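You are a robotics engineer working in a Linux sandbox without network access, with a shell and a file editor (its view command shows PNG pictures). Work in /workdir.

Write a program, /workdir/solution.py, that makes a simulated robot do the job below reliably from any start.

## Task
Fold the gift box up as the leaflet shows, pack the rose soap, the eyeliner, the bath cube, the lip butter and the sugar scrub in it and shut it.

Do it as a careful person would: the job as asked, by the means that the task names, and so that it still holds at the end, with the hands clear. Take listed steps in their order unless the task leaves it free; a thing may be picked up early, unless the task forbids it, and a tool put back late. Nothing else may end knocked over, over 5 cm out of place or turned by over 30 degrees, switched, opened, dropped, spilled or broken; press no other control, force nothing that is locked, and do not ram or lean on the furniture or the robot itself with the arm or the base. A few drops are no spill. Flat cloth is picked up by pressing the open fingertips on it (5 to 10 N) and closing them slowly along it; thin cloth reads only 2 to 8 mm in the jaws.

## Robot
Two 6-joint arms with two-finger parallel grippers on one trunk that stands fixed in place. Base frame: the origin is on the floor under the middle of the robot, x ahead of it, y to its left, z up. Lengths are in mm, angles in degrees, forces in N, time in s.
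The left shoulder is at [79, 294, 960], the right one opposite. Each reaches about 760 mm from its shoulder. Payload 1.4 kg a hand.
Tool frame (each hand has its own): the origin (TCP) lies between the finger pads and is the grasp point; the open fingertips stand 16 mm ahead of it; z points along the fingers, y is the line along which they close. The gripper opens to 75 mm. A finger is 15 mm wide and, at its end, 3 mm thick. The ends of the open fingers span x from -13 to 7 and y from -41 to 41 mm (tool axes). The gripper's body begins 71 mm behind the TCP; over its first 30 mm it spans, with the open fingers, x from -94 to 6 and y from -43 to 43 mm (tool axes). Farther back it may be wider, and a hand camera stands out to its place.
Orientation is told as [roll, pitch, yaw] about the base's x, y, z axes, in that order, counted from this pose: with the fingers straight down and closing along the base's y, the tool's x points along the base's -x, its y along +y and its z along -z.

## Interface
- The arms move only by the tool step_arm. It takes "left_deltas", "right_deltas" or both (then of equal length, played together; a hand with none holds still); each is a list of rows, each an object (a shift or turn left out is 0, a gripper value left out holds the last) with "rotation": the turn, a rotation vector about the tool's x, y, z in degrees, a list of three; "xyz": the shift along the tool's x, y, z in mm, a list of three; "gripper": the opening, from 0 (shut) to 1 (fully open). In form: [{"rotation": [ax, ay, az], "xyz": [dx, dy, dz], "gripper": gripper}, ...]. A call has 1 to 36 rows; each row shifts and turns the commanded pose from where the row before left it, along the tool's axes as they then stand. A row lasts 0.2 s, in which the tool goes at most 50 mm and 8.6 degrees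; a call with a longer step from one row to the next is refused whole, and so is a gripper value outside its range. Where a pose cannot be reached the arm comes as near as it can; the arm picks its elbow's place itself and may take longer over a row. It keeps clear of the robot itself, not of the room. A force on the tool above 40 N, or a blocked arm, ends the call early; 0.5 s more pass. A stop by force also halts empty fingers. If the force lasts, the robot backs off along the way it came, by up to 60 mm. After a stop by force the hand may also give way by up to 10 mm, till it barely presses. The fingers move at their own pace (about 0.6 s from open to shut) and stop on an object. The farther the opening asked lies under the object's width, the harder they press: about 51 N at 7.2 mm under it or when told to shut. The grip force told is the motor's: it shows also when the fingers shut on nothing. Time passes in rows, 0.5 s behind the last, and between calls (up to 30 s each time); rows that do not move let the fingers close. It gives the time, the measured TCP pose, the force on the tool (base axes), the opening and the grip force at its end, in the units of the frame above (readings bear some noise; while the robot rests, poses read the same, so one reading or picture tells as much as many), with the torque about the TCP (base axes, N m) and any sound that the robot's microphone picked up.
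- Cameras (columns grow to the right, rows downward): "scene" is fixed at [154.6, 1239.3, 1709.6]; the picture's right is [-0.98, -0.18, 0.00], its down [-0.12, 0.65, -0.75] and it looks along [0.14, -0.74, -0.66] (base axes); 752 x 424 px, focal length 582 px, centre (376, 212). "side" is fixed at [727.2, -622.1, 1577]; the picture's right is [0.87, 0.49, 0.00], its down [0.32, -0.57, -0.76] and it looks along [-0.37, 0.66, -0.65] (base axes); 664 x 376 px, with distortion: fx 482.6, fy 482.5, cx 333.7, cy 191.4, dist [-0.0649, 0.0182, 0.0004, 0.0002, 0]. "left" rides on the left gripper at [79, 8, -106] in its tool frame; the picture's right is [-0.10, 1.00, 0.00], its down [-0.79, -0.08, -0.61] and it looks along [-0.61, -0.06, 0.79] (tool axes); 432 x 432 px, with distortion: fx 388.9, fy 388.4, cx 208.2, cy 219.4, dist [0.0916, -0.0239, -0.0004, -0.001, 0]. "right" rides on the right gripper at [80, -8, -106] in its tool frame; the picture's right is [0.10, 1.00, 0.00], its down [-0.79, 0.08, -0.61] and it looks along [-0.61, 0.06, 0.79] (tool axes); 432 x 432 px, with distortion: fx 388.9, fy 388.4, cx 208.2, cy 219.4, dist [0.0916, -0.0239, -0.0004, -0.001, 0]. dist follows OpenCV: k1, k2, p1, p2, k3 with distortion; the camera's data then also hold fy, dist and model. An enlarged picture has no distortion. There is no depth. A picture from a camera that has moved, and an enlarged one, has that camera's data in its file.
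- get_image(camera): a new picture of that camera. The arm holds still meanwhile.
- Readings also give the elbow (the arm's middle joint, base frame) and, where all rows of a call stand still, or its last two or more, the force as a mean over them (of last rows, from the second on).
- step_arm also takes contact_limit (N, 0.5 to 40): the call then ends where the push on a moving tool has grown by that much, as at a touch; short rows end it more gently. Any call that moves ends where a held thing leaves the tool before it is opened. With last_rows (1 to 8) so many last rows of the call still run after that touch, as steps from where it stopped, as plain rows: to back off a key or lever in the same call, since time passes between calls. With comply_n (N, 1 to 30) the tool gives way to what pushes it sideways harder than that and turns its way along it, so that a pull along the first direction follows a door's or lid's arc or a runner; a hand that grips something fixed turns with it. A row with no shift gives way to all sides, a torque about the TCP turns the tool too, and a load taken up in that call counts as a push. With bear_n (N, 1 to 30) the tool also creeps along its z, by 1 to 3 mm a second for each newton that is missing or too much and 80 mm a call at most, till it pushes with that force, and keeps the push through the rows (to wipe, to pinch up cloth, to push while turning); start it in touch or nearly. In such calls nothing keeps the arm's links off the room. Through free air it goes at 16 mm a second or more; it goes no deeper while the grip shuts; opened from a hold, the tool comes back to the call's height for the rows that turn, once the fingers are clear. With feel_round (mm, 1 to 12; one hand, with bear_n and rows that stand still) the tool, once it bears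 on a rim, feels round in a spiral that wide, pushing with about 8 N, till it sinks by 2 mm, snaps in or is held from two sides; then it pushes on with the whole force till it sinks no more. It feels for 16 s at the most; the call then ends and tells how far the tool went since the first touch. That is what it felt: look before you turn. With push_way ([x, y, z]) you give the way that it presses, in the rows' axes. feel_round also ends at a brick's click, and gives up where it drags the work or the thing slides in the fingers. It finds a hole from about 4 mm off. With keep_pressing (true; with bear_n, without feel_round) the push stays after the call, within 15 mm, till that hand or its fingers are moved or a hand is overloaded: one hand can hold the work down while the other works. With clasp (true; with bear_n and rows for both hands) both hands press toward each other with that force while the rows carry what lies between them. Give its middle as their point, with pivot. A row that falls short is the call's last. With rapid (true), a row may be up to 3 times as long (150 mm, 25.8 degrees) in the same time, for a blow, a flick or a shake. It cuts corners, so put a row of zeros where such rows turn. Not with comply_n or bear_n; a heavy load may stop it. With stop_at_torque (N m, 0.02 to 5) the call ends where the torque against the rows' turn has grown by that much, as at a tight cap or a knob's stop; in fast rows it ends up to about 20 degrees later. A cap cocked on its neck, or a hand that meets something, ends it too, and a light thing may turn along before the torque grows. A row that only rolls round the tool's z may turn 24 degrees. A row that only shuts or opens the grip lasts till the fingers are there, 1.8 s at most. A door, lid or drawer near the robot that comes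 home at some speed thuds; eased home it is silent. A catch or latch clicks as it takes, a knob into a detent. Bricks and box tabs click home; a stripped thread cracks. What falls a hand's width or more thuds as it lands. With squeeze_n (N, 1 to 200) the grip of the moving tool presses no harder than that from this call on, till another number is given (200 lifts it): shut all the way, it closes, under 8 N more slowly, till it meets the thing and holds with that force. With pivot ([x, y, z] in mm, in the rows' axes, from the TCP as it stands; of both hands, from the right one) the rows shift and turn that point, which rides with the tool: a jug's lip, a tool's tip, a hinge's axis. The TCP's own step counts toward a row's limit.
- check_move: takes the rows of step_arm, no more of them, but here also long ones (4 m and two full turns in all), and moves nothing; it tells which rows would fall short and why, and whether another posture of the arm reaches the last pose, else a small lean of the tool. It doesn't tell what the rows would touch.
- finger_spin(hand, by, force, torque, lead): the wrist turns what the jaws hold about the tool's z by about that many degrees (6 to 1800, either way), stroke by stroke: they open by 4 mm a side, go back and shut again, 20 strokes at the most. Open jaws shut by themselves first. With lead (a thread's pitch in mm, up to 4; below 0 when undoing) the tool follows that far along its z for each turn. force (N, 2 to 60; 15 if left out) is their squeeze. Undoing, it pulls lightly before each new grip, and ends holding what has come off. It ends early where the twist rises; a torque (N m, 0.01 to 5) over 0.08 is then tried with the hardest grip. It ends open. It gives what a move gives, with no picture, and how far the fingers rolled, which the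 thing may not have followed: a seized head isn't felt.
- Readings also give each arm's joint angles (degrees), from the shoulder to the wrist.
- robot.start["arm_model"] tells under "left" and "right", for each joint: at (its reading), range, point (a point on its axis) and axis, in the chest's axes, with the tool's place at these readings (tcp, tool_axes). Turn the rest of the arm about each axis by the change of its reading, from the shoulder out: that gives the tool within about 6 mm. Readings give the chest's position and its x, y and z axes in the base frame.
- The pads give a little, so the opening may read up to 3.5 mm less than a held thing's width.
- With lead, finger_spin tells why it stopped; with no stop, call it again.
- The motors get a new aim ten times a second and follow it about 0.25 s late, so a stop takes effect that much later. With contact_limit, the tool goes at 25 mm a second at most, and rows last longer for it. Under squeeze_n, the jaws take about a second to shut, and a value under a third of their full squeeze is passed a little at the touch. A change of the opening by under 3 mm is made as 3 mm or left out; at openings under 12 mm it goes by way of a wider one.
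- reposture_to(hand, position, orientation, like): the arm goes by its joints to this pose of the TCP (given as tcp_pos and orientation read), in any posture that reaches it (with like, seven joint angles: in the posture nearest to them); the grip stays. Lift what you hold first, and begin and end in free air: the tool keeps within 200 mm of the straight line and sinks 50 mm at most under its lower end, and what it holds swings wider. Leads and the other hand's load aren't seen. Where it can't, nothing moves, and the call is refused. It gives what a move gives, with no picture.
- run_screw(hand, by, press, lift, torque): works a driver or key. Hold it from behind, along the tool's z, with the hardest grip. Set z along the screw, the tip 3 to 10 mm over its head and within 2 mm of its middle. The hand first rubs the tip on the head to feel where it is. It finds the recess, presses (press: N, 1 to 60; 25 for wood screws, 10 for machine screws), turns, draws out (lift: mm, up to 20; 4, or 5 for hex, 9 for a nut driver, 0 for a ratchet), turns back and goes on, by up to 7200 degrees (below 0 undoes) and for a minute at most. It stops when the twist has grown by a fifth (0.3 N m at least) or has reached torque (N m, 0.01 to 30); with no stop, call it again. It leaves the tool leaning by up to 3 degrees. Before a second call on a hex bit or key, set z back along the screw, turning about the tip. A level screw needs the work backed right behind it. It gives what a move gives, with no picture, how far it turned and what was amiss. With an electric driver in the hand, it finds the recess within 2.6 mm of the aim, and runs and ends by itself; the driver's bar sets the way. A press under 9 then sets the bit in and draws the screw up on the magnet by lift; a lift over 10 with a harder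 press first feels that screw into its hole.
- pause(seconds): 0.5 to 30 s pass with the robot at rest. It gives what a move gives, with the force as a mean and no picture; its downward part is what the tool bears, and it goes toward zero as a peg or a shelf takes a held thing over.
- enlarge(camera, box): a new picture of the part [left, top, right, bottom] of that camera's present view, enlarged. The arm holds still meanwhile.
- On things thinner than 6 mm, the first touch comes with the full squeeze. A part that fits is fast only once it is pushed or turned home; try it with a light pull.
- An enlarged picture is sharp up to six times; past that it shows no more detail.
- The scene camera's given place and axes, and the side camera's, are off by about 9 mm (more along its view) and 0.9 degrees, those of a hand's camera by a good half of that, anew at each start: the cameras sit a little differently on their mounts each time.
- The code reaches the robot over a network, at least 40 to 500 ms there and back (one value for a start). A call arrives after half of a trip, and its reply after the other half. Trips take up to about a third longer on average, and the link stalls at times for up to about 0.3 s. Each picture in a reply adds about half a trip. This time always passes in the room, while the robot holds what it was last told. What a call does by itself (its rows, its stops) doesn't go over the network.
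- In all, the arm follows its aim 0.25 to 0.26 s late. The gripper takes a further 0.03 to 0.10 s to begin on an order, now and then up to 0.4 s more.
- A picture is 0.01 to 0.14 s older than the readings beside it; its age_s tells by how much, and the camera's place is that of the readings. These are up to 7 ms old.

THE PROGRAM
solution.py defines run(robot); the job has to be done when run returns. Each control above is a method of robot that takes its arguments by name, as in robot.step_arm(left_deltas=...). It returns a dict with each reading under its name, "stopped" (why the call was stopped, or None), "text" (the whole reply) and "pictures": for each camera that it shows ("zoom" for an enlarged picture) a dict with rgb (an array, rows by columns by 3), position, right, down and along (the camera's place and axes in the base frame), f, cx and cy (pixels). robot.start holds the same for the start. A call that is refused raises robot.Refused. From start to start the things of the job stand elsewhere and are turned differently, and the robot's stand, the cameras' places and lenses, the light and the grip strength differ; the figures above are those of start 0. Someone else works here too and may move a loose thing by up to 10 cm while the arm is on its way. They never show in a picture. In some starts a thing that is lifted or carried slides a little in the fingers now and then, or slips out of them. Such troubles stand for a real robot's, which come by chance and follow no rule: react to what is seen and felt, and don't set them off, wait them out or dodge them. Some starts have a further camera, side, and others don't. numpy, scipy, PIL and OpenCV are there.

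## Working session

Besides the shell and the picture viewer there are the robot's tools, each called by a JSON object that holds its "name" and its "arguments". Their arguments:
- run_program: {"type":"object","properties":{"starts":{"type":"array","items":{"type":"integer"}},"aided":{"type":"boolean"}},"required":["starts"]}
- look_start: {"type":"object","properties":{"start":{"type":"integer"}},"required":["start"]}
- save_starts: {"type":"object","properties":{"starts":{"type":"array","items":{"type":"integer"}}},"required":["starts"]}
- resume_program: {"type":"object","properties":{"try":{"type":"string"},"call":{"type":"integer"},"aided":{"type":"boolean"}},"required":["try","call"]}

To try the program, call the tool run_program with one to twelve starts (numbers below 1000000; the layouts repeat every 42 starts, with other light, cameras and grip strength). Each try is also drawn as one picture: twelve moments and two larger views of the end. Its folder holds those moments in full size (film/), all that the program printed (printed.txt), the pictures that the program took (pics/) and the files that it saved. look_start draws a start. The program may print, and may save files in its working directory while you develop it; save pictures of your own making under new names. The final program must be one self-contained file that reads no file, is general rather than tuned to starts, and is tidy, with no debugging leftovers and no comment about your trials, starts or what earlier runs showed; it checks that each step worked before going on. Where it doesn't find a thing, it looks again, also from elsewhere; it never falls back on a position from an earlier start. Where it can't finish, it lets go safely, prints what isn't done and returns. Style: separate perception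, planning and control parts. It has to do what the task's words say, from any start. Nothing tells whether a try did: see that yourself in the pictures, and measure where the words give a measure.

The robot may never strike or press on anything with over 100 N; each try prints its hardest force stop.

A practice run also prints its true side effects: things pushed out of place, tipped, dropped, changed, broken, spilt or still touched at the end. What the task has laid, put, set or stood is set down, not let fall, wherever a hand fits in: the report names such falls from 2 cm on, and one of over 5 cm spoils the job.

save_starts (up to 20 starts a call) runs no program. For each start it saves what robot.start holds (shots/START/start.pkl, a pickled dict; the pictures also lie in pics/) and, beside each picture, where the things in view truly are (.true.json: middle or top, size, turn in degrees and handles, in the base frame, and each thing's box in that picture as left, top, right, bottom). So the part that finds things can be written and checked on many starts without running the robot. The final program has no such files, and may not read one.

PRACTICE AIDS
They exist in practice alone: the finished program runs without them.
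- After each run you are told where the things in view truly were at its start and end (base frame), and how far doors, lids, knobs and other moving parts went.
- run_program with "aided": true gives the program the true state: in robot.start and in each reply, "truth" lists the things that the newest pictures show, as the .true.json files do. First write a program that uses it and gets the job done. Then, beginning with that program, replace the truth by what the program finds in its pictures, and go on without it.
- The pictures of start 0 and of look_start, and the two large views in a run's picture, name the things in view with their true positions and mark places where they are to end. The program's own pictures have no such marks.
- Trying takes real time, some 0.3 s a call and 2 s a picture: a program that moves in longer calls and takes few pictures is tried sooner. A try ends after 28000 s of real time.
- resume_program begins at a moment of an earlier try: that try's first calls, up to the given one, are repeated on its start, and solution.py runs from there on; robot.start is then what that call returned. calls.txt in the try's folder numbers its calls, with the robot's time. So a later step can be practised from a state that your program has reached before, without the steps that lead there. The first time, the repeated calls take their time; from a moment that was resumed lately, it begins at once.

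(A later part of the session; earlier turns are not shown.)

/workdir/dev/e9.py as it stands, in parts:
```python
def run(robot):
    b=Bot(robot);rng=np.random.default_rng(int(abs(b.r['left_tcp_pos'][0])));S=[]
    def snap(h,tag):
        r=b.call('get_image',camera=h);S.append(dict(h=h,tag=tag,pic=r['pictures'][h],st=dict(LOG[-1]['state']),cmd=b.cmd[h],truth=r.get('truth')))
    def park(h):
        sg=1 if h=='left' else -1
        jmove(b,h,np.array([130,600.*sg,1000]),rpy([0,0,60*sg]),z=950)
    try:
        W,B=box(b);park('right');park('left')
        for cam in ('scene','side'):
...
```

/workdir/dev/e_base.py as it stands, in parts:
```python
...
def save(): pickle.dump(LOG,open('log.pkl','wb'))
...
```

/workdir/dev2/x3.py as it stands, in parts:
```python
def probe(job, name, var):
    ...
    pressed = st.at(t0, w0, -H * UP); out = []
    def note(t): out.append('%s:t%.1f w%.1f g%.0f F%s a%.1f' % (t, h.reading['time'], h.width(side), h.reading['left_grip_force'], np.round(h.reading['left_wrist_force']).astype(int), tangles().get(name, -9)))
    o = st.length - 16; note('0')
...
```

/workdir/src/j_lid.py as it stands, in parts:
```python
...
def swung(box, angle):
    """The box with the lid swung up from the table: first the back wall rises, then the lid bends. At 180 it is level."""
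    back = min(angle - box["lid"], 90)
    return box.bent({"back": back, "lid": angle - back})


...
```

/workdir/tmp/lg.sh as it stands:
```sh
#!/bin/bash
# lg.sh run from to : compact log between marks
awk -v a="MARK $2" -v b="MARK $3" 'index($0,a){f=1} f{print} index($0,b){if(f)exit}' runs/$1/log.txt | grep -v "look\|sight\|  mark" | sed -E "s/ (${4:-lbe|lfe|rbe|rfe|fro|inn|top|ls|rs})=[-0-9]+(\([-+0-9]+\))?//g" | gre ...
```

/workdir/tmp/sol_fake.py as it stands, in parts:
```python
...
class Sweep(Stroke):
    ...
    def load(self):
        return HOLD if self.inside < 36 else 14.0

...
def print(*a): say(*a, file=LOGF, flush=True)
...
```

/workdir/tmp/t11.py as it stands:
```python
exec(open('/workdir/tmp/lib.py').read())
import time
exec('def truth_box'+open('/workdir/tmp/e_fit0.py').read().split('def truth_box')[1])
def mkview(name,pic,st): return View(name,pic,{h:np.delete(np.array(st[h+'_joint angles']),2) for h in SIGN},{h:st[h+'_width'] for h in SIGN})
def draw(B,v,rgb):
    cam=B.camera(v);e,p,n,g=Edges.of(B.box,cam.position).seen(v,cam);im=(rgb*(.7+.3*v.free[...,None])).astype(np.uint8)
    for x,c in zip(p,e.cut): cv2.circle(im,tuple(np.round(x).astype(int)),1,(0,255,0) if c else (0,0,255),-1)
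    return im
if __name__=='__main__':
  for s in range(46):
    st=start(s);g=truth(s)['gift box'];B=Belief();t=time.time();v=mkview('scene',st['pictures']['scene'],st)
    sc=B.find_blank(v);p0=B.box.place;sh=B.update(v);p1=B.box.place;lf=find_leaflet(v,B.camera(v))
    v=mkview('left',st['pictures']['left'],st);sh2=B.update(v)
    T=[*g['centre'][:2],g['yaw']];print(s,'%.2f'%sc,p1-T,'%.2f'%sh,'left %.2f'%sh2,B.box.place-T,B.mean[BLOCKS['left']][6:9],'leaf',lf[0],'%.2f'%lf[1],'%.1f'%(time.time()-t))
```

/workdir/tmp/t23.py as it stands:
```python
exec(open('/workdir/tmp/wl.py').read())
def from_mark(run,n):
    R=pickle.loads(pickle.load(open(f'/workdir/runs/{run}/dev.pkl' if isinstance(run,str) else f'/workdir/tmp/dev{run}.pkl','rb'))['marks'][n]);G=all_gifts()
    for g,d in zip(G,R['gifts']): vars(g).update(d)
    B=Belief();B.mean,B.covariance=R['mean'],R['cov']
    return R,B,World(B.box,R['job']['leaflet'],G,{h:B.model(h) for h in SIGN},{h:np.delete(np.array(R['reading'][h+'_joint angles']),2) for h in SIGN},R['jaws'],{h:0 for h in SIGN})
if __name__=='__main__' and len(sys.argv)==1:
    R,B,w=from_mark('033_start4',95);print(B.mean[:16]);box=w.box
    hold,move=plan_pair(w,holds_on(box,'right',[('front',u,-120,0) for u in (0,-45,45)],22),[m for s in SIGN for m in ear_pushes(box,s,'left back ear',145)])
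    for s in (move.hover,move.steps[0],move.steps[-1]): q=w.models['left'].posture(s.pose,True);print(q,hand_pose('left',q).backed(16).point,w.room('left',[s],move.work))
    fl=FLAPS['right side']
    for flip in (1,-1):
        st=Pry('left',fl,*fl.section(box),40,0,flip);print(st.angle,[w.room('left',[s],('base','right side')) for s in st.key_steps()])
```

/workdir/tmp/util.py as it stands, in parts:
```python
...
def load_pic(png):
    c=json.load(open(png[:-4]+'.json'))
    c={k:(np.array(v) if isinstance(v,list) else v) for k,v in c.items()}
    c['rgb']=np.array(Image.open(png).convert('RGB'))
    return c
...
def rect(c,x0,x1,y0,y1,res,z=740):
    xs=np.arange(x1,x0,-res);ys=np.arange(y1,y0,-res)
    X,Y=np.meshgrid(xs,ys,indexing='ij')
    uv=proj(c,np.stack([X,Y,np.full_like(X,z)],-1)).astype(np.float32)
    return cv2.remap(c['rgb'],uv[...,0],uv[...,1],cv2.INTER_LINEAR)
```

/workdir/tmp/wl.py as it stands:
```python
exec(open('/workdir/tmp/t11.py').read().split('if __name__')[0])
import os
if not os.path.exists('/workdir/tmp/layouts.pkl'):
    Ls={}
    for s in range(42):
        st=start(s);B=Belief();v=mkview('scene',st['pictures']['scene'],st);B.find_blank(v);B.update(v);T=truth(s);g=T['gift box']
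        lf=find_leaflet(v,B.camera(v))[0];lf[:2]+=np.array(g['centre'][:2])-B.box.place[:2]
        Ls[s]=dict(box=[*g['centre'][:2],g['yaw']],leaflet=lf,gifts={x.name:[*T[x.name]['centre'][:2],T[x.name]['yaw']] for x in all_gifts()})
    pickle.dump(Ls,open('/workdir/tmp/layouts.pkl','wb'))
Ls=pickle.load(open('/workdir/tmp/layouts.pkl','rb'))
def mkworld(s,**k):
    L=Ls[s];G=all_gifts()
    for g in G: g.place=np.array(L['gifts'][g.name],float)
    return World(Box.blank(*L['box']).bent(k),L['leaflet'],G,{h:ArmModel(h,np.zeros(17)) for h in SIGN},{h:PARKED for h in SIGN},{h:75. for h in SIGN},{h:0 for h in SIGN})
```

```bash
cd /workdir && for s in 43 53 56 68; do echo $s $(ls runs/050_start$s/film | tail -4); done; sed -n 1,75p dev2/harness.py 2>/dev/null | cut -c1-260 | head -80; ls dev2
```

```text
43 08_905s.png 09_1116s.png 10_1447s.png 11_1703s.png
53 08_1575s.png 09_1666s.png 10_1853s.png 11_2031s.png
56 08_1454s.png 09_1476s.png 10_1761s.png 11_1891s.png
68 08_1005s.png 09_1253s.png 10_1399s.png 11_1559s.png


# ---------------- dev harness ----------------
import pickle, time, traceback, sys
np.set_printoptions(precision=1, suppress=True, linewidth=200)
LOGF = open('log.txt', 'w'); say = print
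def print(*a): say(*a, file=LOGF, flush=True)
DEV = dict(calls=0, views=[], marks={}, log=[], truth={})
def tname(n): return n.replace('gift box ','').replace(' wall','').replace('wall ','').replace('lid wing','wing').replace('lid flap','tuck')
def short(n): return ''.join(w[0] for w in n.split()) if ' ' in n else n[:3]
_call0 = Hands._call
def _call(self, tool, **a):
    if self.reading['time'] > 3200: raise RuntimeError('dev time limit')
    r = _call0(self, tool, **a); DEV['calls'] += 1
    for t in r.get('truth') or []: DEV['truth'][tname(t['name'])] = dict(t, call=DEV['calls'])
    DEV['log'].append(dict(call=DEV['calls'], tool=tool, r={k: v for k, v in self.reading.items() if k not in ('pictures', 'arm_model')}))
    if r.get('stopped') or 'out of reach' in r.get('text', ''): print('  STOP', DEV['calls'], str(r['stopped'])[:90], [x[:150] for x in r['text'].split('\n') if 'reach' in x])
    snd = [x for x in r.get('text', '').split('\n') if any(w in x.lower() for w in ('sound', 'click', 'thud', 'heard'))]
    if snd: print('  SOUND', DEV['calls'], snd)
    return r
Hands._call = _call
def tangles(): return {n: t['now'] for n, t in DEV['truth'].items() if 'now' in t}
def tplace():
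    g = DEV['truth'].get('gift box'); return np.array([*g['centre'][:2], g['yaw']]) if g else np.zeros(3)
def tstr():
    g = DEV['truth'].get('gift box')
    if not g: return ''
    return '%d,%d,%d%s ' % (*tplace(), ' T%d' % g['tilt'] if g['tilt'] else '') + ' '.join('%s=%.0f%s' % (short(n), a, '' if DEV['truth'][n]['call'] == DEV['calls'] else '?') for n, a in sorted(tangles().items()) if abs(a) > 1.5 and (DEV['truth'][n]['call'] ==
def show(job, side, tag=''):
    h = job.hands; P = h.pose(side); p = job.box.local(P.point); y = P.axes[:, 1]
    print(' ', tag, '#%d t%.0f' % (DEV['calls'], h.reading['time']), side[0], p, 'tilt%.1f' % np.degrees(np.arcsin(y[2] * np.sign(y @ (P.point - job.box.centre)))), 'F', np.round(h.reading[side + '_wrist_force']).astype(int), 'w%.1f/%.0f g%.0f' % (h.width(side
VERBOSE = 1
JOB = []
_follow0 = Hands.follow
def _follow(self, ways, **k):
    r = _follow0(self, ways, **k)
    if JOB and VERBOSE > 0 and max(map(len, ways.values())) > 2:
        for side in ways: show(JOB[0], side, sys._getframe(1).f_code.co_name[:6])
    return r
Hands.follow = _follow
_play0 = Hands._play
def _play(self, ways, **k):
    r = _play0(self, ways, **k)
    if not r and 'body' in self.reading['text']:
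        for side, w in ways.items():
            d = np.array([beyond_trunk(arm_spheres(side, a, o))[~UPPER_ARM] - RADII[~UPPER_ARM] for a, o in w]); i = d.min(0).argmin()
            print('   trunk', d.min(1), 'sphere', (SPHERE_CENTRE[~UPPER_ARM][i] - ZERO_HAND.point) @ ZERO_HAND.axes, SPHERE_LINK[~UPPER_ARM][i], 'aim', w[-1][0])
    return r
Hands._play = _play
_view0 = Hands._view
def _view(self, name, picture):
    v = _view0(self, name, picture); v.call = DEV['calls']; v.meta = {k: x for k, x in picture.items() if k != 'rgb'}; v.jpg = cv2.imencode('.png', picture['rgb'])[1]
    return v
Hands._view = _view
_update0 = Belief.update
def _update(self, view, *a, **k):
    rec = dict(call=view.call, name=view.name, meta=view.meta, png=view.jpg, postures=view.postures, openings=view.openings, mean=self.mean.copy(), cov=self.covariance.copy(), args=(a, k), group=DEV.get('group'), truth=copy.deepcopy(DEV['truth']))
    DEV['views'].append(rec); s = _update0(self, view, *a, **k); rec['after'] = self.mean.copy(); rec['share'] = s
    if VERBOSE > 0:
        T = tangles(); d = ' '.join('%s%+.0f' % (short(n), self.box[n] - T[n]) for n in T if n in INDEX and DEV['truth'][n]['call'] == DEV['calls'] and abs(self.box[n] - T[n]) > 4)
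        print('  look #%d %s %.2f' % (view.call, view.name, s), self.box.place - tplace(), d)
    return s
Belief.update = _update
def mark(job, tag, quiet=False):
    h = job.hands
    DEV['marks'][DEV['calls']] = pickle.dumps(dict(tag=tag, mean=job.belief.mean, cov=job.belief.covariance, aims=h.aims, trims=h.trims, jaws=h.jaws, truth=DEV['truth'],
        reading={k: v for k, v in h.reading.items() if k not in ('pictures', 'arm_model', 'truth')}, start=DEV['start'],
        gifts=[dict(vars(g)) for g in job.gifts], table=job.table and job.table.reaches, job={k: v for k, v in vars(job).items() if k not in ('belief', 'hands', 'gifts', 'table') and not callable(v)}))
    if quiet: return print('  mark', DEV['calls'])
    print('MARK', tag, DEV['calls'], 't%.0f' % h.reading['time'], 'wall%.0f cpu%.0f' % (time.time() - T0, time.process_time()), tstr())
T0 = time.time()
class _Start:
    def __init__(s, robot, start): s.robot, s.start, s.Refused = robot, start, robot.Refused
    def __getattr__(s, k): return getattr(s.robot, k)
def begin(robot, cls):
all.py
common.py
harness.py
mk.py
x1.py
x10.py
x2.py
x3.py
x4.py
x5.py
x6.py
x7.py
x8.py
x9.py
y1.py
```

```bash
cd /workdir && cat tmp/why.py | head -40; cat > tmp/t70.py <<'E'
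import sys; sys.path.insert(0,'tmp')
from why import *
import pickle
run_, a, b = sys.argv[1], int(sys.argv[2]), int(sys.argv[3])
D = pickle.load(open(f'runs/{run_}/dev.pkl','rb'))
print(D.keys(), [k for k in D['marks'] if a-30<k<b+30])
for e in D['log']:
    if a <= e['call'] <= b:
        r = e['r']
        T = {t['name'].replace('gift box ',''): round(t['now'],1) for t in r.get('truth') or [] if 'now' in t and any(w in t['name'] for w in ('back wall','lid'))}
        print(e['call'], e['tool'][:5], round(r['time'],1), np.round(r['left_tcp_pos']), np.round(r['left_wrist_force']), T)
E
python3 tmp/t70.py 050_start53 606 637
```

```text
exec(open('/workdir/tmp/t23.py').read().split('if __name__')[0])
def why(w,side,step,work=()):
    m=w.models[side];q=m.posture(step.pose);c=m.spheres(q,step.opening);out={'joint':2*(joint_room(q)-3)}
    d=w.box.distances(c)-RADII
    for i,n in enumerate(NAMES): out[n]=(d[i][~FINGERS] if n in work else d[i]).min()-2
    out['table']=(c[:,2]-TABLE_Z-RADII)[~FINGERS].min()-5;out['leaf']=(beyond_leaflet(c,w.leaflet)-RADII).min()-20;out['trunk']=(beyond_trunk(c)-RADII)[~UPPER_ARM].min()-5
    for g in w.gifts: out[g.name]=(g.distance(c)-RADII).min()-3
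    if w.postures[OTHER[side]] is not None: out['arm']=(between_arms(c,w.models[OTHER[side]].spheres(w.postures[OTHER[side]],w.openings[OTHER[side]]))-RADII).min()
    return {k:int(v) for k,v in out.items() if v<2},q
dict_keys(['views', 'marks', 'log']) [586, 594, 614, 637, 663]
606 step_ 1250.2 [330. 350. 947.] [ 0.  0. -2.] {'lid flap': 63.5}
607 step_ 1252.2 [330. 350. 947.] [-0. -0. -1.] {'lid flap': 63.5}
608 enlar 1252.2 [330. 350. 947.] [-0. -0. -1.] {'lid flap': 63.5}
609 step_ 1255.1 [255. 430. 956.] [1. 1. 1.] {'lid flap': 63.5}
610 get_i 1255.1 [255. 430. 956.] [1. 1. 1.] {'lid flap': 63.5}
611 step_ 1258.0 [306. 400. 897.] [-0. -1.  0.] {'lid flap': 63.5, 'lid': -0.9}
612 get_i 1258.0 [306. 400. 897.] [-0. -1.  0.] {'lid flap': 63.5, 'lid': -0.9}
613 step_ 1260.8 [293. 322. 966.] [ 2.  0. -0.] {'lid flap': 63.5}
614 get_i 1260.8 [293. 322. 966.] [ 2.  0. -0.] {'lid flap': 63.5}
615 step_ 1264.3 [293. 322. 967.] [-0.  0. -1.] {'lid flap': 63.5}
616 step_ 1265.5 [293. 322. 967.] [ 0. -0. -1.] {}
617 step_ 1266.3 [293. 322. 967.] [-0. -0. -0.] {}
618 step_ 1267.1 [293. 322. 967.] [ 0. -0. -1.] {}
619 step_ 1267.9 [293. 322. 967.] [-1.  0. -1.] {}
620 step_ 1268.7 [293. 322. 967.] [ 1.  0. -1.] {}
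621 step_ 1270.2 [293. 322. 967.] [ 0. -0. -1.] {}
622 step_ 1271.3 [293. 322. 967.] [ 0. -1. -0.] {}
623 step_ 1274.3 [319. 410. 792.] [ 0.  2. -1.] {'lid flap': 53.5, 'lid': -4.4}
624 step_ 1275.1 [317. 410. 790.] [ 1.  1. -0.] {'lid flap': 51.9, 'lid': -4.3}
625 step_ 1276.1 [323. 368. 772.] [ 0. -0.  1.] {'lid flap': 38.6, 'lid': -4.4, 'left lid wing': 92.9}
626 step_ 1282.7 [356. 188. 783.] [ 0.  1. -1.] {'back wall': 3.0}
627 pause 1287.3 [356. 188. 783.] [ 0.  0. -1.] {'back wall': 3.0}
628 step_ 1289.9 [332. 321. 794.] [-1. -1.  0.] {'lid': -2.2, 'left lid wing': 92.9, 'lid flap': 48.7, 'right lid wing': 74.7}
629 step_ 1291.9 [323. 374. 826.] [ 1. -1.  0.] {'lid flap': 48.7, 'lid': -2.2}
630 step_ 1293.9 [323. 374. 826.] [-2. -2.  0.] {'lid flap': 48.7, 'lid': -2.2, 'left lid wing': 92.9}
631 enlar 1293.9 [323. 374. 826.] [-2. -2.  0.] {'lid flap': 48.7, 'lid': -2.2, 'left lid wing': 92.9}
632 step_ 1298.8 [260. 305. 947.] [1. 1. 0.] {}
633 get_i 1298.8 [260. 305. 947.] [1. 1. 0.] {}
634 step_ 1304.0 [419. 430. 918.] [-2. -1. -1.] {}
635 get_i 1304.0 [419. 430. 918.] [-2. -1. -1.] {}
636 step_ 1307.1 [358. 434. 874.] [2. 1. 0.] {'lid flap': 48.7}
637 get_i 1307.1 [358. 434. 874.] [2. 1. 0.] {'lid flap': 48.7}
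```

```bash
cd /workdir && cat src/g_paths.py; sed -n 1,30p tmp/t23.py | cut -c1-250
```

```text
# ======================================================================================
# Planning: free space
# ======================================================================================

NO_FORCE = np.zeros(3)
JOINT_COST = np.array([1.0, 1.0, 0.9, 0.6, 0.5, 0.3])
PARKED = np.array([-65.0, -5.0, 100.0, 70.0, 90.0, 0.0])


@dataclass(frozen=True, eq=False)
class Step:
    """A point on a hand's way: its true pose, its opening, and the force that a point of it presses with."""
    pose: Pose
    opening: float
    force: np.ndarray = field(default_factory=NO_FORCE.copy)
    contact: np.ndarray = field(default_factory=NO_FORCE.copy)

    def shifted(self, shift):
        return replace(self, pose=self.pose.shifted(shift))

    def pressing(self, force):
        return replace(self, force=force)

    def toward(self, other, share):
        return Step(self.pose.toward(other.pose, share), *[(1 - share) * getattr(self, name) + share * getattr(other, name)
                                                           for name in ("opening", "force", "contact")])

    def line(self, other, count):
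        return [self.toward(other, (i + 1) / count) for i in range(count)]


@dataclass(frozen=True, eq=False)
class Plan:
    """Moves, one after the other or side by side, and what they cost; none if the work can't be done."""
    cost: float = np.inf
    moves: tuple = ()


def finger_lead(axes, toward, depth):
    """How far the shut fingers, at a depth behind their end, stand ahead of that end in a direction."""
    way = toward @ axes
    return depth * (0.84 * max(-way[0], 0) + 0.16 * abs(way[1]) - way[2])


def fingertip_at(point, axes, toward, force=0.0):
    """The step at which the shut fingers, pushing toward a direction, touch a point."""
    contact = np.clip(30 * toward @ axes, [-7, -2.5, 0], [7, 2.5, 0])
    return Step(Pose.placing(contact, point, axes), 0.0, force * toward, contact)


def between_arms(centres, others):
    """Distance of spheres' centres to the spheres of the other arm, beyond a margin."""
    return (spatial.distance.cdist(centres.reshape(-1, 3), others) - RADII).min(1).reshape(centres.shape[:-1]) - 22


@dataclass(frozen=True, eq=False)
class World:
    """What the arms have to keep clear of."""
    box: Box
    leaflet: np.ndarray
    gifts: list
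    models: dict
    postures: dict
    openings: dict
    doubts: dict

    def with_arm(self, side, posture, opening):
        return replace(self, postures={**self.postures, side: posture}, openings={**self.openings, side: opening})

    def alone(self, side):
        return self.with_arm(OTHER[side], None, 0)

    def without(self, *gifts):
        return replace(self, gifts=[gift for gift in self.gifts if gift not in gifts])

    def beyond_things(self, point):
        return min(self.box.distances(point[None]).min(), beyond_leaflet(point, self.leaflet) - 20,
                   *[gift.distance(point) for gift in self.gifts])

    def clearance(self, side, postures, opening, work=None, load=0.0):
        """The least room around an arm in each posture, beyond the margins.

        `work` names the panels that the fingers of a working hand may touch; they may touch the table, too.
        `load` is how far a held thing stands out of the fingers.
        """
        postures, free = np.atleast_2d(postures), work is None
        centres = self.models[side].spheres(postures, opening)
        radii = RADII + load * FINGERS + self.doubts[side]
        panels = np.full(centres.shape[:2], 100.0)
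        low = centres[..., 2] - radii < self.box.corners()[:, 2].max() + 60
        touched = np.outer(np.isin(NAMES, work or ()), np.broadcast_to(FINGERS, low.shape)[low])
        panels[low] = np.where(touched, 100, self.box.distances(centres[low])).min(0)
        room = [panels - (10 if free else 2), centres[..., 2] - TABLE_Z - (28 if free else np.where(FINGERS, -np.inf, 5)),
                beyond_leaflet(centres, self.leaflet) - 20, np.where(UPPER_ARM, np.inf, beyond_trunk(centres) - 5)]
        room += [gift.distance(centres) - (10 if free else 3) for gift in self.gifts]
        if self.postures[OTHER[side]] is not None:
            other = self.models[OTHER[side]].spheres(self.postures[OTHER[side]], self.openings[OTHER[side]])
            room.append(between_arms(centres, other))
        own = np.linalg.norm(centres[:, HAND, None] - centres[:, None, UPPER_ARM], axis=-1) - RADII[HAND, None] - RADII[UPPER_ARM]
        return np.min([(np.min(room, 0) - radii).min(1), own.min((1, 2)) - 15, 2 * (joint_room(postures) - 3)], 0)

    def room(self, side, steps, work=None):
        """The least room on a hand's way; negative if it can't be gone."""
        model, openings, postures = self.models[side], [step.opening for step in steps], []
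        for step in steps:
            postures.append(model.posture(step.pose))
            if joint_room(postures[-1]) < 3:
                return 2 * (joint_room(postures[-1]) - 3)
        aims = np.array([posture + model.give(posture, step.force, step.contact) for posture, step in zip(postures, steps)])
        trunk = beyond_trunk(arm_spheres(side, aims, openings)[:, ~UPPER_ARM]) - RADII[~UPPER_ARM]
        return min(self.clearance(side, postures, openings, work).min(), trunk.min() - 10, 2 * joint_room(aims).min() - 2)

    def spheres(self, side, steps):
        model = self.models[side]
        return model.spheres(np.array([model.posture(step.pose) for step in steps]), [step.opening for step in steps])

    def effort(self, side, posture):
        """How far an arm has to turn its joints to get to a posture."""
        return np.abs((posture - self.postures[side]) * JOINT_COST).max()

    def posture(self, side, step):
        return self.models[side].posture(step.pose)

    def stiffness(self, side, step):
        return self.models[side].stiffness(self.posture(side, step))

    def route(self, side, goal, opening, load=0.0):
        """Postures that lead an arm to a goal through free space, or None."""
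        start, random = self.postures[side], np.random.default_rng(0)
        ends = np.array([start, goal])
        tight = np.minimum(self.clearance(side, ends, opening, load=load) - 1, 0)

        def free_part(a, b):
            way = np.linspace(a, b, int(np.abs((b - a) * JOINT_COST).max() / 2) + 2)[1:]
            allowed = np.minimum((tight + 0.5 * np.abs((way[:, None] - ends) * JOINT_COST).max(-1)).min(1), 0)
            blocked = np.flatnonzero(self.clearance(side, way, opening, load=load) < allowed)
            return (way[max(blocked[0] - 2, 0)] if blocked[0] > 1 else None, False) if len(blocked) else (b, True)

        def extend(tree, target):
            branch = min(tree, key=lambda path: np.linalg.norm((path[-1] - target) * JOINT_COST))
            end, whole = free_part(branch[-1], target)
            if end is not None:
                tree.append(branch + [end])
            return end is not None, whole

        trees = [[start]], [[goal]]
        path = [start, goal] if free_part(start, goal)[1] else None
        for attempt in range(400):
            if path:
                break
            grown, met = trees[attempt % 2], trees[1 - attempt % 2]
            target = grown[0][0] + random.normal([0, -12, -6, 8, 0, 0], 6 + attempt / 6)
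            if extend(grown, np.clip(target, JOINT_LOW + 4, JOINT_HIGH - 4))[0] and extend(met, grown[-1][-1])[1]:
                path = trees[0][-1] + trees[1][-1][-2::-1]
        while path and (skips := [i for i in range(1, len(path) - 1) if free_part(path[i - 1], path[i + 1])[1]]):
            del path[skips[0]]
        return path and path[1:]


def lookouts(world, side, targets, distances, random, count=40):
    """Free postures from which a hand's camera sees one of some points, from within a range of distances."""
    postures = []
    for _ in range(15 * count):
        axes = turn([*random.uniform(-45, 45, 2), 0]) @ hand_axes(heading(random.uniform(0, 360)))
        sight = axes @ LENS_ALONG[side]
        if sight[2] < -0.55:
            eye = targets[random.integers(len(targets))] - sight * random.uniform(*distances)
            postures.append(world.models[side].posture(Pose.placing(LENS[side], eye, axes)))
    postures = np.array(postures)[joint_room(np.array(postures)) > 8]
    return postures[world.clearance(side, postures, JAWS) > 8][:count] if len(postures) else postures
exec(open('/workdir/tmp/wl.py').read())
def from_mark(run,n):
    R=pickle.loads(pickle.load(open(f'/workdir/runs/{run}/dev.pkl' if isinstance(run,str) else f'/workdir/tmp/dev{run}.pkl','rb'))['marks'][n]);G=all_gifts()
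    for g,d in zip(G,R['gifts']): vars(g).update(d)
    B=Belief();B.mean,B.covariance=R['mean'],R['cov']
    return R,B,World(B.box,R['job']['leaflet'],G,{h:B.model(h) for h in SIGN},{h:np.delete(np.array(R['reading'][h+'_joint angles']),2) for h in SIGN},R['jaws'],{h:0 for h in SIGN})
if __name__=='__main__' and len(sys.argv)==1:
    R,B,w=from_mark('033_start4',95);print(B.mean[:16]);box=w.box
    hold,move=plan_pair(w,holds_on(box,'right',[('front',u,-120,0) for u in (0,-45,45)],22),[m for s in SIGN for m in ear_pushes(box,s,'left back ear',145)])
    for s in (move.hover,move.steps[0],move.steps[-1]): q=w.models['left'].posture(s.pose,True);print(q,hand_pose('left',q).backed(16).point,w.room('left',[s],move.work))
    fl=FLAPS['right side']
    for flip in (1,-1):
        st=Pry('left',fl,*fl.section(box),40,0,flip);print(st.angle,[w.room('left',[s],('base','right side')) for s in st.key_steps()])
```

```bash
cd /workdir && cat src/e_belief.py
```

```text
# ======================================================================================
# Perception: one estimate of the box and of the errors of arms and cameras
# ======================================================================================

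MOUNT_SPREAD, MOUNT_PLAY = [2.5, 3.5, 5.5, 0.4, 0.4, 0.4], [0.15, 0.15, 0.15, 0.02, 0.02, 0.02]
ARM_SPREAD = [7.0, 5.0, 2.5, 0.45, 0.7, 0.6, 0.8, 0.8, 2.6, 1.3, 2.8] + MOUNT_SPREAD
ARM_PLAY = np.array([0.1, 0.1, 0.1, 0.01, 0.01, 0.1, 0.04, 0.04, 0.1, 0.1, 0.06] + MOUNT_PLAY)
FIXED_SPREAD = [6.0, 6.0, 10.0, 0.7, 0.7, 0.7]
FIXED_PLAY = np.array([0.3, 0.3, 0.5, 0.02, 0.02, 0.02])
BOX_VALUES = 2 + len(NAMES)
_ENDS = np.cumsum([0, BOX_VALUES] + 2 * [len(ARM_SPREAD)] + 2 * [len(FIXED_SPREAD)])
BLOCKS = {name: slice(*_ENDS[i:i + 2]) for i, name in enumerate(("box", "left", "right", "scene", "side"))}
EDGE_STEP = 0.3
GOOD_FIT = 0.6
DOUBT = 6.0
SWEEPS = {name: np.arange(-14 if "ear" in name else 0, 126, 2.0) for name in NAMES[1:] if name != "top"}
SWEEPS.update(front=np.arange(0, 100, 1.5), back=np.arange(0, 95, 0.8), lid=np.arange(-10, 96, 0.8))


class Belief:
    """Mean and covariance, refined with each picture by fitting the box's edges."""

    def __init__(self):
        spread = [200, 200, 40] + [0.2] * (BOX_VALUES - 3) + 2 * ARM_SPREAD + 2 * FIXED_SPREAD
        self.mean, self.covariance = np.zeros(len(spread)), np.diag(np.square(spread))
        self.evidence, self.support = {}, {}

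    @property
    def box(self):
        return Box(self.mean[:BOX_VALUES])

    def spread(self, name):
        return np.sqrt(self.covariance[Box.slot(name), Box.slot(name)])

    def model(self, side):
        return ArmModel(side, self.mean[BLOCKS[side]])

    def camera(self, view):
        return view.camera(self.mean[BLOCKS[view.name]])[0]

    def mask(self, view):
        view.mask_robot(self.camera(view), {side: self.model(side) for side in SIGN})

    def loosen(self, slots, spreads):
        self.covariance[slots, slots] += np.square(spreads)

    def expect_place(self, place, shift, yaw):
        self.mean[:3] = place
        self.loosen([0, 1, 2], [shift, shift, yaw])

    def expect_angle(self, name, angle, spread):
        slot = Box.slot(name)
        self.mean[slot] = angle
        self.covariance[slot], self.covariance[:, slot] = 0, 0
        self.loosen(slot, spread)
        self.evidence[name], self.support[name] = 0, 0

    def expect(self, angles=None):
        """Allow for what a hand's work may have done to the box; `angles` gives mean and spread for some creases."""
        self.expect_place(self.box.place, 8, 3)
        self.evidence, self.support = {}, {}
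        self.loosen(np.arange(3, BOX_VALUES), np.where(self.mean[3:BOX_VALUES] > 8, 0.7, 0.3))
        for name, (angle, spread) in (angles or {}).items():
            self.expect_angle(name, angle, spread)

    def drop_doubts(self):
        """Take the creases that no picture has shown to be as they were."""
        for name in NAMES[1:]:
            if self.spread(name) > 2.5:
                self.expect_angle(name, self.box[name], 2.5)

    def find_blank(self, view):
        """Search the whole table for the flat blank; tells how well it was found."""
        self.mask(view)
        camera = self.camera(view)
        points, outward = outline_of(Box.blank(0, 0, 0), UP * 1e5, None, 3)
        place, score = np.array([430.0, 200, 0]), 0
        for inset, reach, step in ((22, (240, 360, 180), (30, 30, 9)), (8, (32, 32, 9), (8, 8, 3))):
            places = grid(place, reach, step)
            scores = card_scores(view, camera, points, inset * outward, places)
            place, score = places[scores.argmax()], scores.max()
        self.mean[:3] = place
        return score

    def update(self, view, reach=0.0):
        """Fit a picture; gives the share of the expected edges that it shows. A poor fit changes nothing.

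        The box is first searched for, as far as the doubt about it goes and `reach` beyond.
        """
        self.mask(view)
        block, play = BLOCKS[view.name], ARM_PLAY if view.name in SIGN else FIXED_PLAY
        size, known = len(self.mean), copy.deepcopy(self)
        state = np.concatenate([self.mean, 0 * play])
        state[:3] = self._search_place(view, reach)
        share = 0.0
        for radius in (12, 8, 5, None, 5, 3.5, 3, 3):
            camera, twists = view.camera(state[block] + state[size:])
            box = Box(state[:BOX_VALUES])
            if radius is None:
                state[:BOX_VALUES] = known._search_angles(view, camera, box).values
                continue
            prior = np.concatenate([known.mean, 0 * play])
            weights = linalg.block_diag(np.linalg.inv(known.covariance), np.diag(play**-2))
            edges, pixels, normals, gradients = Edges.of(box, camera.position, known.sure_panels()).seen(view, camera)
            if len(pixels) < 15:
                return 0.0
            offsets, found = self._nearest_steps(view, edges, pixels, normals, radius)
            slopes = np.zeros((len(offsets), len(state)))
            slopes[:, :BOX_VALUES] = twist_slopes(edges.points, gradients, box_twists(box))
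            slopes[:, 3:BOX_VALUES] *= BELOW[1:, edges.panel].T
            slopes[:, block] = slopes[:, size:] = -twist_slopes(edges.points, gradients, twists)
            noise = np.hypot(max(radius / 5, 0.6), np.linalg.norm(gradients, axis=1) * np.where(edges.cut, 0.55 - 0.3 * edges.shade, 0.9))
            tips = self._fingertip_terms(view, camera, twists, state)
            step = np.zeros_like(state)
            for _ in range(5):
                misfit = (offsets - slopes @ step) / noise
                trust = found / (1 + (misfit / 1.5)**2)**2 / noise**2 / 5
                information = weights + slopes.T @ (slopes * trust[:, None]) + tips[0]
                step = np.linalg.solve(information, slopes.T @ (trust * offsets) + tips[1] + weights @ (prior - state))
            state += step
            if radius <= 5:
                share = np.mean(found & (np.abs(misfit) < 2.5)) + 1e-6
        if share > GOOD_FIT:
            self.evidence, self.support = known.evidence, known.support
            self.mean, self.covariance = state[:size], np.linalg.inv(information)[:size, :size]
        return share

    def promise(self, view):
        """How much a view would tell: the gain in information, and more if it shows panels that are in doubt."""
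        block, box = BLOCKS[view.name], self.box
        camera, twists = view.camera(self.mean[block])
        self.mask(view)
        edges, _, _, gradients = Edges.of(box, camera.position).seen(view, camera)
        moving = twist_slopes(edges.points, gradients, box_twists(box))
        moving[:, 3:] *= BELOW[1:, edges.panel].T
        slopes = np.hstack([moving, -twist_slopes(edges.points, gradients, twists)]) / 2
        slots = np.r_[BLOCKS["box"], block]
        play = np.diag(np.r_[np.zeros(BOX_VALUES), ARM_PLAY if view.name in SIGN else FIXED_PLAY]**2)
        gain = np.linalg.slogdet(np.eye(len(slots)) + slopes.T @ slopes @ (self.covariance[np.ix_(slots, slots)] + play))[1]
        gain -= np.linalg.slogdet(np.eye(len(slots)) + slopes.T @ slopes @ play)[1]
        telling = (np.abs(moving[:, 3:]) > 0.25)[edges.cut].sum(0)
        return gain / 2 + 2 * np.tanh(telling / 20)[self.doubts()[3:] > 2].sum()

    def doubts(self):
        """The spread of the box's values, as far as it doesn't come from the errors of arms and cameras."""
        return np.sqrt(np.diag(np.linalg.inv(np.linalg.inv(self.covariance)[:BOX_VALUES, :BOX_VALUES])))

    def sure_panels(self, given=None):
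        doubtful = np.array([False] + [self.spread(name) > DOUBT and name != given for name in NAMES[1:]])
        return ~BELOW[doubtful].any(0)

    @staticmethod
    def _nearest_steps(view, edges, pixels, normals, radius):
        shifts = np.arange(-radius - 1, radius + 1.1, 0.5)
        contrast = view.contrast(edges, pixels, normals, shifts[None])
        best = np.clip((contrast * np.exp(-0.5 * (shifts / radius)**2)).argmax(1), 1, len(shifts) - 2)
        before, peak, after = (contrast[np.arange(len(best)), best + k] for k in (-1, 0, 1))
        fine = np.clip(0.5 * (before - after) / np.minimum(before - 2 * peak + after, -1e-6), -1, 1)
        return shifts[best] + 0.5 * fine + 0.2, peak > EDGE_STEP

    def _fingertip_terms(self, view, camera, twists, state):
        """What the fingertips in a hand's own picture tell about its camera's mount."""
        information, pull = np.zeros((len(state), len(state))), np.zeros(len(state))
        if view.name in SIGN and view.openings[view.name] > JAWS - 3:
            block = BLOCKS[view.name]
            pose = ArmModel(view.name, state[block] + state[len(self.mean):]).pose(view.postures[view.name])
            for jaw in (-1, 1):
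                tip = pose.at((FINGERTIP + Y * view.openings[view.name] / 2) * [1, jaw, 1])
                pixel = camera.project(tip)
                found = view.fingertip(pixel)
                if found is not None:
                    slopes = np.zeros((2, len(state)))
                    gradients = (camera.project(tip + np.eye(3)) - pixel).T
                    slopes[:, block.stop - 6:block.stop] = -twist_slopes(tip, gradients, twists[-6:])
                    trust = 0.2 / (1 + np.sum((found - pixel)**2) / 100)
                    information += trust * slopes.T @ slopes
                    pull += trust * slopes.T @ (found - pixel)
        return information, pull

    def _search_place(self, view, reach):
        camera, twists = view.camera(self.mean[BLOCKS[view.name]])
        box = self.box
        edges, _, _, gradients = Edges.of(box, camera.position, self.sure_panels()).seen(view, camera)
        if np.sum(edges.kind == OUTLINE) < 15:
            return box.place
        slopes = np.zeros((len(gradients), len(self.mean)))
        slopes[:, :3] = twist_slopes(edges.points, gradients, box_twists(box)[:3])
        slopes[:, BLOCKS[view.name]] = -twist_slopes(edges.points, gradients, twists)
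        doubt = np.sqrt(((slopes @ self.covariance) * slopes).sum(1)) / np.linalg.norm(gradients, axis=1)
        reach = min(reach + 2.5 * np.percentile(doubt, 80), 130)
        points, outward = outline_of(box, camera.position, self.sure_panels(), 2)
        place = box.place
        while reach > 3:
            step = max(reach / 6, 2)
            places = grid(place, (reach, reach, min(reach / 3.5, 25)), (step, step, step / 2.5))
            scores = card_scores(view, camera, points, (0.5 * step + 1.5) * outward, places)
            place = places[(scores * (1 - 0.1 * np.linalg.norm((places - place)[:, :2], axis=1) / reach)).argmax()]
            reach = 1.5 * step if step > 2 else 0
        return place

    def _search_angles(self, view, camera, box):
        """Try each crease that is in doubt through its range, and take the angle once the pictures so far agree on one.

        A crease also comes into doubt when the pictures lack its panel's edges.
        """
        for name, angles in SWEEPS.items():
            if not self.sure_panels()[INDEX[PANELS[name].parent]]:
                continue
            if self.spread(name) <= DOUBT:
                self.support[name] = self.support.get(name, 0) + edge_support(view, camera, box, np.array(NAMES) == name)
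                if self.support[name] > -6:
                    continue
                self.expect_angle(name, box[name], 15)
            panels = self.sure_panels(name)
            self.evidence[name] = self.evidence.get(name, 0) + np.array(
                [edge_support(view, camera, box.bent({name: angle}), panels, BELOW[INDEX[name]]) for angle in angles])
            whole, own = self.evidence[name].T
            scores = whole - np.minimum(((angles - box[name]) / self.spread(name))**2, 5)
            likely = scores > scores.max() - 4
            if own[scores.argmax()] > 4 and np.ptp(np.flatnonzero(likely)) < 11:
                angle = np.average(angles, weights=np.exp(scores - scores.max()) * likely)
                self.expect_angle(name, angle, 2.5 * (angles[1] - angles[0]))
                box = box.bent({name: angle})
        return box


def outline_of(box, eye, panels, stride):
    """Points on the box's outline against the room, and the directions out of it, in the box's own axes."""
    edges = Edges.of(box, eye, panels)
    edges = edges.only(np.flatnonzero(edges.kind == OUTLINE)[::stride])
    return box.local(edges.points) + UP * TABLE_Z, edges.away @ box.axes


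def card_scores(view, camera, points, outward, places):
    return outline_scores(view, camera, view.pinkness.clip(0.2, 0.5), points - outward, points + outward, places, 0.25)


def edge_support(view, camera, box, panels, part=None):
    """How many more of the edges of some panels a picture shows than it lacks."""
    edges, pixels, normals, gradients = Edges.of(box, camera.position, panels).seen(view, camera)
    shifts = np.outer(0.7 + 1.2 * np.linalg.norm(gradients, axis=1), np.linspace(-1, 1, 5))
    shown = np.clip(view.contrast(edges, pixels, normals, shifts).max(1) / (2 * EDGE_STEP), 0, 1) - 0.55
    return shown.sum() if part is None else (shown.sum(), shown[part[edges.panel]].sum())
```

```bash
cd /workdir && bash tmp/lg.sh 050_start75 roll_front zzz | head -14 | cut -c1-200; awk '/MARK roll_front/{f=1} f{print} /TROUBLE 421/{exit}' runs/050_start75/log.txt | grep -v sight | tail -32 | cut -c1-130
```

```text
MARK roll_front 377 t750 wall2012 cpu187 438,94,21
PLAN 377 0s Pry lw a0 in2 top45 lean-15 K2.8
  insist #383 t763 l [-106.2  225.4   14.7] tilt47.4 F [-7 -4  9] w28.9/29 g0 | 412,71,18 T15 bac=-3 lid=-2
  insist #384 t766 l [-102.   242.    74.3] tilt-3.1 F [ 1 -1 -1] w74.5/75 g0 | 407,80,14
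SEEN n5 408,77,13
PLAN 393 0s Pry lw a1 in2 top45 lean-15 K3.3
  SOUND 399 ['heard: thud, thud']
  insist #399 t803 l [-100.4  214.5    4.7] tilt46.3 F [-7 -8 11] w29.2/29 g0 | 294,210,17 
  insist #400 t806 l [-100.8  243.8   72.1] tilt-2.9 F [ 2 -1  0] w74.5/75 g0 | 294,210,17 
TROUBLE 421 the box can't be made out
SEEN n13 408,77,13 lw=15
TROUBLE 444 the box can't be made out
SEEN n13 408,77,13 lw=15
TROUBLE 467 the box can't be made out
  move #380 t756 l [-101.8  243.3   15.1] tilt-3.1 F [ 0 -1  1] w54.1/54 g0 | 438,94,21 inn=90 lbe=80 lfe=90 ls=89 top=89
  touch #382 t758 l [-101.4  243.8    4.1] tilt-3.7 F [-1 -4 13] w53.7/54 g0 | 438,95,21 T1 inn=90 lbe=80 lfe=90 ls=89 top=89
  insist #383 t763 l [-106.2  225.4   14.7] tilt47.4 F [-7 -4  9] w28.9/29 g0 | 412,71,18 T15 bac=-3 fro=90 inn=90 lbe=80 lid=-2 t
  insist #384 t766 l [-102.   242.    74.3] tilt-3.1 F [ 1 -1 -1] w74.5/75 g0 | 407,80,14 fro=90 inn=90 lbe=80 lfe=90 top=89
  look #385 scene 0.77 [ 1.7 -2.2 -0.3] lw+14
  look #387 right 0.85 [ 1.7 -1.5 -0.4] 
  look #389 right 0.83 [ 1.4 -1.4 -0.4] 
  look #391 left 0.82 [ 1.3 -1.8 -0.4] 
  look #393 left 0.79 [ 1.2 -2.1 -0.4] 
SEEN n5 408,77,13 fro=89 inn=89 lbe=80 lfe=88 ls=90 rbe=82 rfe=88 rs=90 top=89
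  mark 393
PLAN 393 0s Pry lw a1 in2 top45 lean-15 K3.3
  look #395 left 0.97 [ 1.1 -2.1 -0.5] 
  move #396 t795 l [-102.7  242.6   13.1] tilt-3.6 F [-1  1  1] w54.7/54 g0 | 407,80,14 lbe=80 lfe=90 ls=89 top=89
  touch #398 t797 l [-101.4  243.2    1.5] tilt-2.8 F [-1 -1  8] w54.4/54 g0 | 402,80,15 T22 lbe=80 lfe=90 ls=89 lid=-3 top=89
  SOUND 399 ['heard: thud, thud']
  insist #399 t803 l [-100.4  214.5    4.7] tilt46.3 F [-7 -8 11] w29.2/29 g0 | 294,210,17 
  insist #400 t806 l [-100.8  243.8   72.1] tilt-2.9 F [ 2 -1  0] w74.5/75 g0 | 294,210,17 
  look #401 scene 0.00 [ 114.1 -132.1   -3.5] 
  look #403 left 0.00 [ 114.1 -132.1   -3.5] 
  look #405 left 0.00 [ 114.1 -132.1   -3.5] 
  look #406 scene 0.00 [ 114.1 -132.1   -3.5] 
  look #408 right 0.00 [ 114.1 -132.1   -3.5] 
  look #410 right 0.00 [ 114.1 -132.1   -3.5] 
  look #411 scene 0.00 [ 114.1 -132.1   -3.5] 
  look #413 right 0.26 [ 114.1 -132.1   -3.5] 
  look #415 left 0.00 [ 114.1 -132.1   -3.5] 
  look #416 scene 0.00 [ 114.1 -132.1   -3.5] 
  look #418 right 0.00 [ 114.1 -132.1   -3.5] 
  look #420 right 0.00 [ 114.1 -132.1   -3.5] 
  look #421 scene 0.00 [ 114.1 -132.1   -3.5] 
TROUBLE 421 the box can't be made out
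```

```bash
cd /workdir && cat tmp/wl.py | cut -c1-220; cat tmp/util.py | cut -c1-200 | head -40; python3 - <<'E'
import json,glob
d=json.load(open(glob.glob('shots/33/pics/*scene*.true.json')[0]))
print([ (t['name']) for t in (d if isinstance(d,list) else d['things'])] if True else d)
E
cat src/f_things.py | head -50
```

```text
exec(open('/workdir/tmp/t11.py').read().split('if __name__')[0])
import os
if not os.path.exists('/workdir/tmp/layouts.pkl'):
    Ls={}
    for s in range(42):
        st=start(s);B=Belief();v=mkview('scene',st['pictures']['scene'],st);B.find_blank(v);B.update(v);T=truth(s);g=T['gift box']
        lf=find_leaflet(v,B.camera(v))[0];lf[:2]+=np.array(g['centre'][:2])-B.box.place[:2]
        Ls[s]=dict(box=[*g['centre'][:2],g['yaw']],leaflet=lf,gifts={x.name:[*T[x.name]['centre'][:2],T[x.name]['yaw']] for x in all_gifts()})
    pickle.dump(Ls,open('/workdir/tmp/layouts.pkl','wb'))
Ls=pickle.load(open('/workdir/tmp/layouts.pkl','rb'))
def mkworld(s,**k):
    L=Ls[s];G=all_gifts()
    for g in G: g.place=np.array(L['gifts'][g.name],float)
    return World(Box.blank(*L['box']).bent(k),L['leaflet'],G,{h:ArmModel(h,np.zeros(17)) for h in SIGN},{h:PARKED for h in SIGN},{h:75. for h in SIGN},{h:0 for h in SIGN})
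import json,pickle,glob,numpy as np,cv2
from PIL import Image
def load_pic(png):
    c=json.load(open(png[:-4]+'.json'))
    c={k:(np.array(v) if isinstance(v,list) else v) for k,v in c.items()}
    c['rgb']=np.array(Image.open(png).convert('RGB'))
    return c
def proj(c,P):
    P=np.asarray(P,float)-c['position']
    z=P@c['along'];x=P@c['right']/z;y=P@c['down']/z
    if 'dist' in c:
        k1,k2,p1,p2,k3=c['dist'];r2=x*x+y*y
        g=1+k1*r2+k2*r2**2+k3*r2**3
        x,y=x*g+2*p1*x*y+p2*(r2+2*x*x),y*g+p1*(r2+2*y*y)+2*p2*x*y
    return np.stack([c['f']*x+c['cx'],c.get('fy',c['f'])*y+c['cy']],-1)
def truth(s):
    T={}
    for f in glob.glob(f'/workdir/shots/{s}/pics/*.true.json'):
        for t in json.load(open(f))['things']: T[t['name']]=t
    return T
def start(s): return pickle.load(open(f'/workdir/shots/{s}/start.pkl','rb'))
def rect(c,x0,x1,y0,y1,res,z=740):
    xs=np.arange(x1,x0,-res);ys=np.arange(y1,y0,-res)
    X,Y=np.meshgrid(xs,ys,indexing='ij')
    uv=proj(c,np.stack([X,Y,np.full_like(X,z)],-1)).astype(np.float32)
    return cv2.remap(c['rgb'],uv[...,0],uv[...,1],cv2.INTER_LINEAR)
['gift box', 'rose soap', 'gift box inside', 'eyeliner', 'bath cube', 'lip butter', 'sugar scrub', 'gift box left front ear', 'gift box front wall', 'gift box wall top', 'gift box inner wall', 'gift box left side', 'gift box right front ear', 'gift box right side', 'gift box left back ear', 'gift box back wall']


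# ======================================================================================
# Perception: the leaflet and the gifts
# ======================================================================================

def find_leaflet(view, camera):
    """Place of the leaflet's lower edge, and how well it was found."""
    image = np.log(view.rgb.min(2) + 20)
    place, score = np.array([700.0, 200, 0]), 0
    for inset, reach, step in ((25, (225, 400, 45), (25, 25, 7.5)), (10, (32, 32, 9), (8, 8, 3)), (5, (9, 9, 3), (3, 3, 1))):
        places = grid(place, reach, step)
        scores = outline_scores(view, camera, image, *rim_points(LEAFLET, inset), places, 0.35)
        place, score = places[scores.argmax()], scores.max()
    return place, score


def likeness(view, gift):
    """An image that is about 1 higher on a gift than around it. Black is darker or less red than wood and card."""
    if gift.hues is None:
        return np.log(view.rgb + 10) @ np.float32([-2, 0, 1]) / 0.4
    hue, saturation, value = np.moveaxis(cv2.cvtColor(view.rgb / 255, cv2.COLOR_RGB2HSV), -1, 0)
    half = np.ptp(gift.hues) / 2
    return between(wrap(hue - np.mean(gift.hues)), -half, half, 8) * saturation * value / (value + 0.06) / 0.14


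def open_to_view(view, camera, box, leaflet):
    """The pixels that are not hidden by the robot, the leaflet or the raised parts of the box."""
    free = view.free.copy()
    for corners in [put(LEAFLET, leaflet)] + [box.corners([name]) for name in NAMES]:
        if corners[:, 2].max() > TABLE_Z + 25 and camera.depth(corners).min() > 10:
            corners[:, 2] = np.maximum(corners[:, 2], TABLE_Z + 22)
            cv2.fillConvexPoly(free, cv2.convexHull(camera.project(corners).astype(np.int32)), 0)
    return free


def gift_scores(gift, level, camera, image, free, places, inset):
    """How well the outline of a gift shows at each of some places, on opposite sides alike: at most 1.

    The image holds the likeness and the three colours. Mainly a gift's top shows its colour, as its sides mirror what
    it lies on; where glare hides that colour, any change of colour counts in part.
    """
    top, outward = (put(points, places) for points in gift.rim())
    outward[..., :2] -= places[:, None, :2]
    top[..., 2] = level + gift.size[2]
    outline = top - UP * gift.size[2] * (((top - camera.position) * outward).sum(-1, keepdims=True) < 0)
    outside = camera.project(outline + inset * outward)
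    changes = np.array([sample_image(image, camera.project(rim - inset * outward)) for rim in (top, outline)]) - sample_image(image, outside)
    steps = np.maximum(np.tanh(1.5 * changes[..., 0]), 0.6 * np.tanh(3 * np.abs(changes[..., 1:]).max(-1) - 0.3))
    steps = np.average(steps, 0, (0.85, 0.15) if level > TABLE_Z or gift.hues is None else (0.6, 0.4))
```

```bash
cd /workdir && cat > tmp/t71.py <<'E'
import sys; sys.path.insert(0,'tmp')
from util import *
ims=[]
for s in range(42):
    c=load_pic(glob.glob(f'shots/{s}/pics/*scene.png')[0])
    im=rect(c,150,750,-550,750,4).copy()
    for x in (200,250,300,350):
        r=int((750-x)/4); im[r,::6]=(0,255,255) if x==300 else (0,0,255)
    cv2.putText(im,str(s),(3,14),0,0.5,(255,255,0),2)
    ims.append(im)
M=np.vstack([np.hstack(ims[i:i+6]) for i in range(0,42,6)])
Image.fromarray(M).save('tmp/edges.png');print(M.shape)
E
python3 tmp/t71.py
```

```text
(1050, 1950, 3)
```

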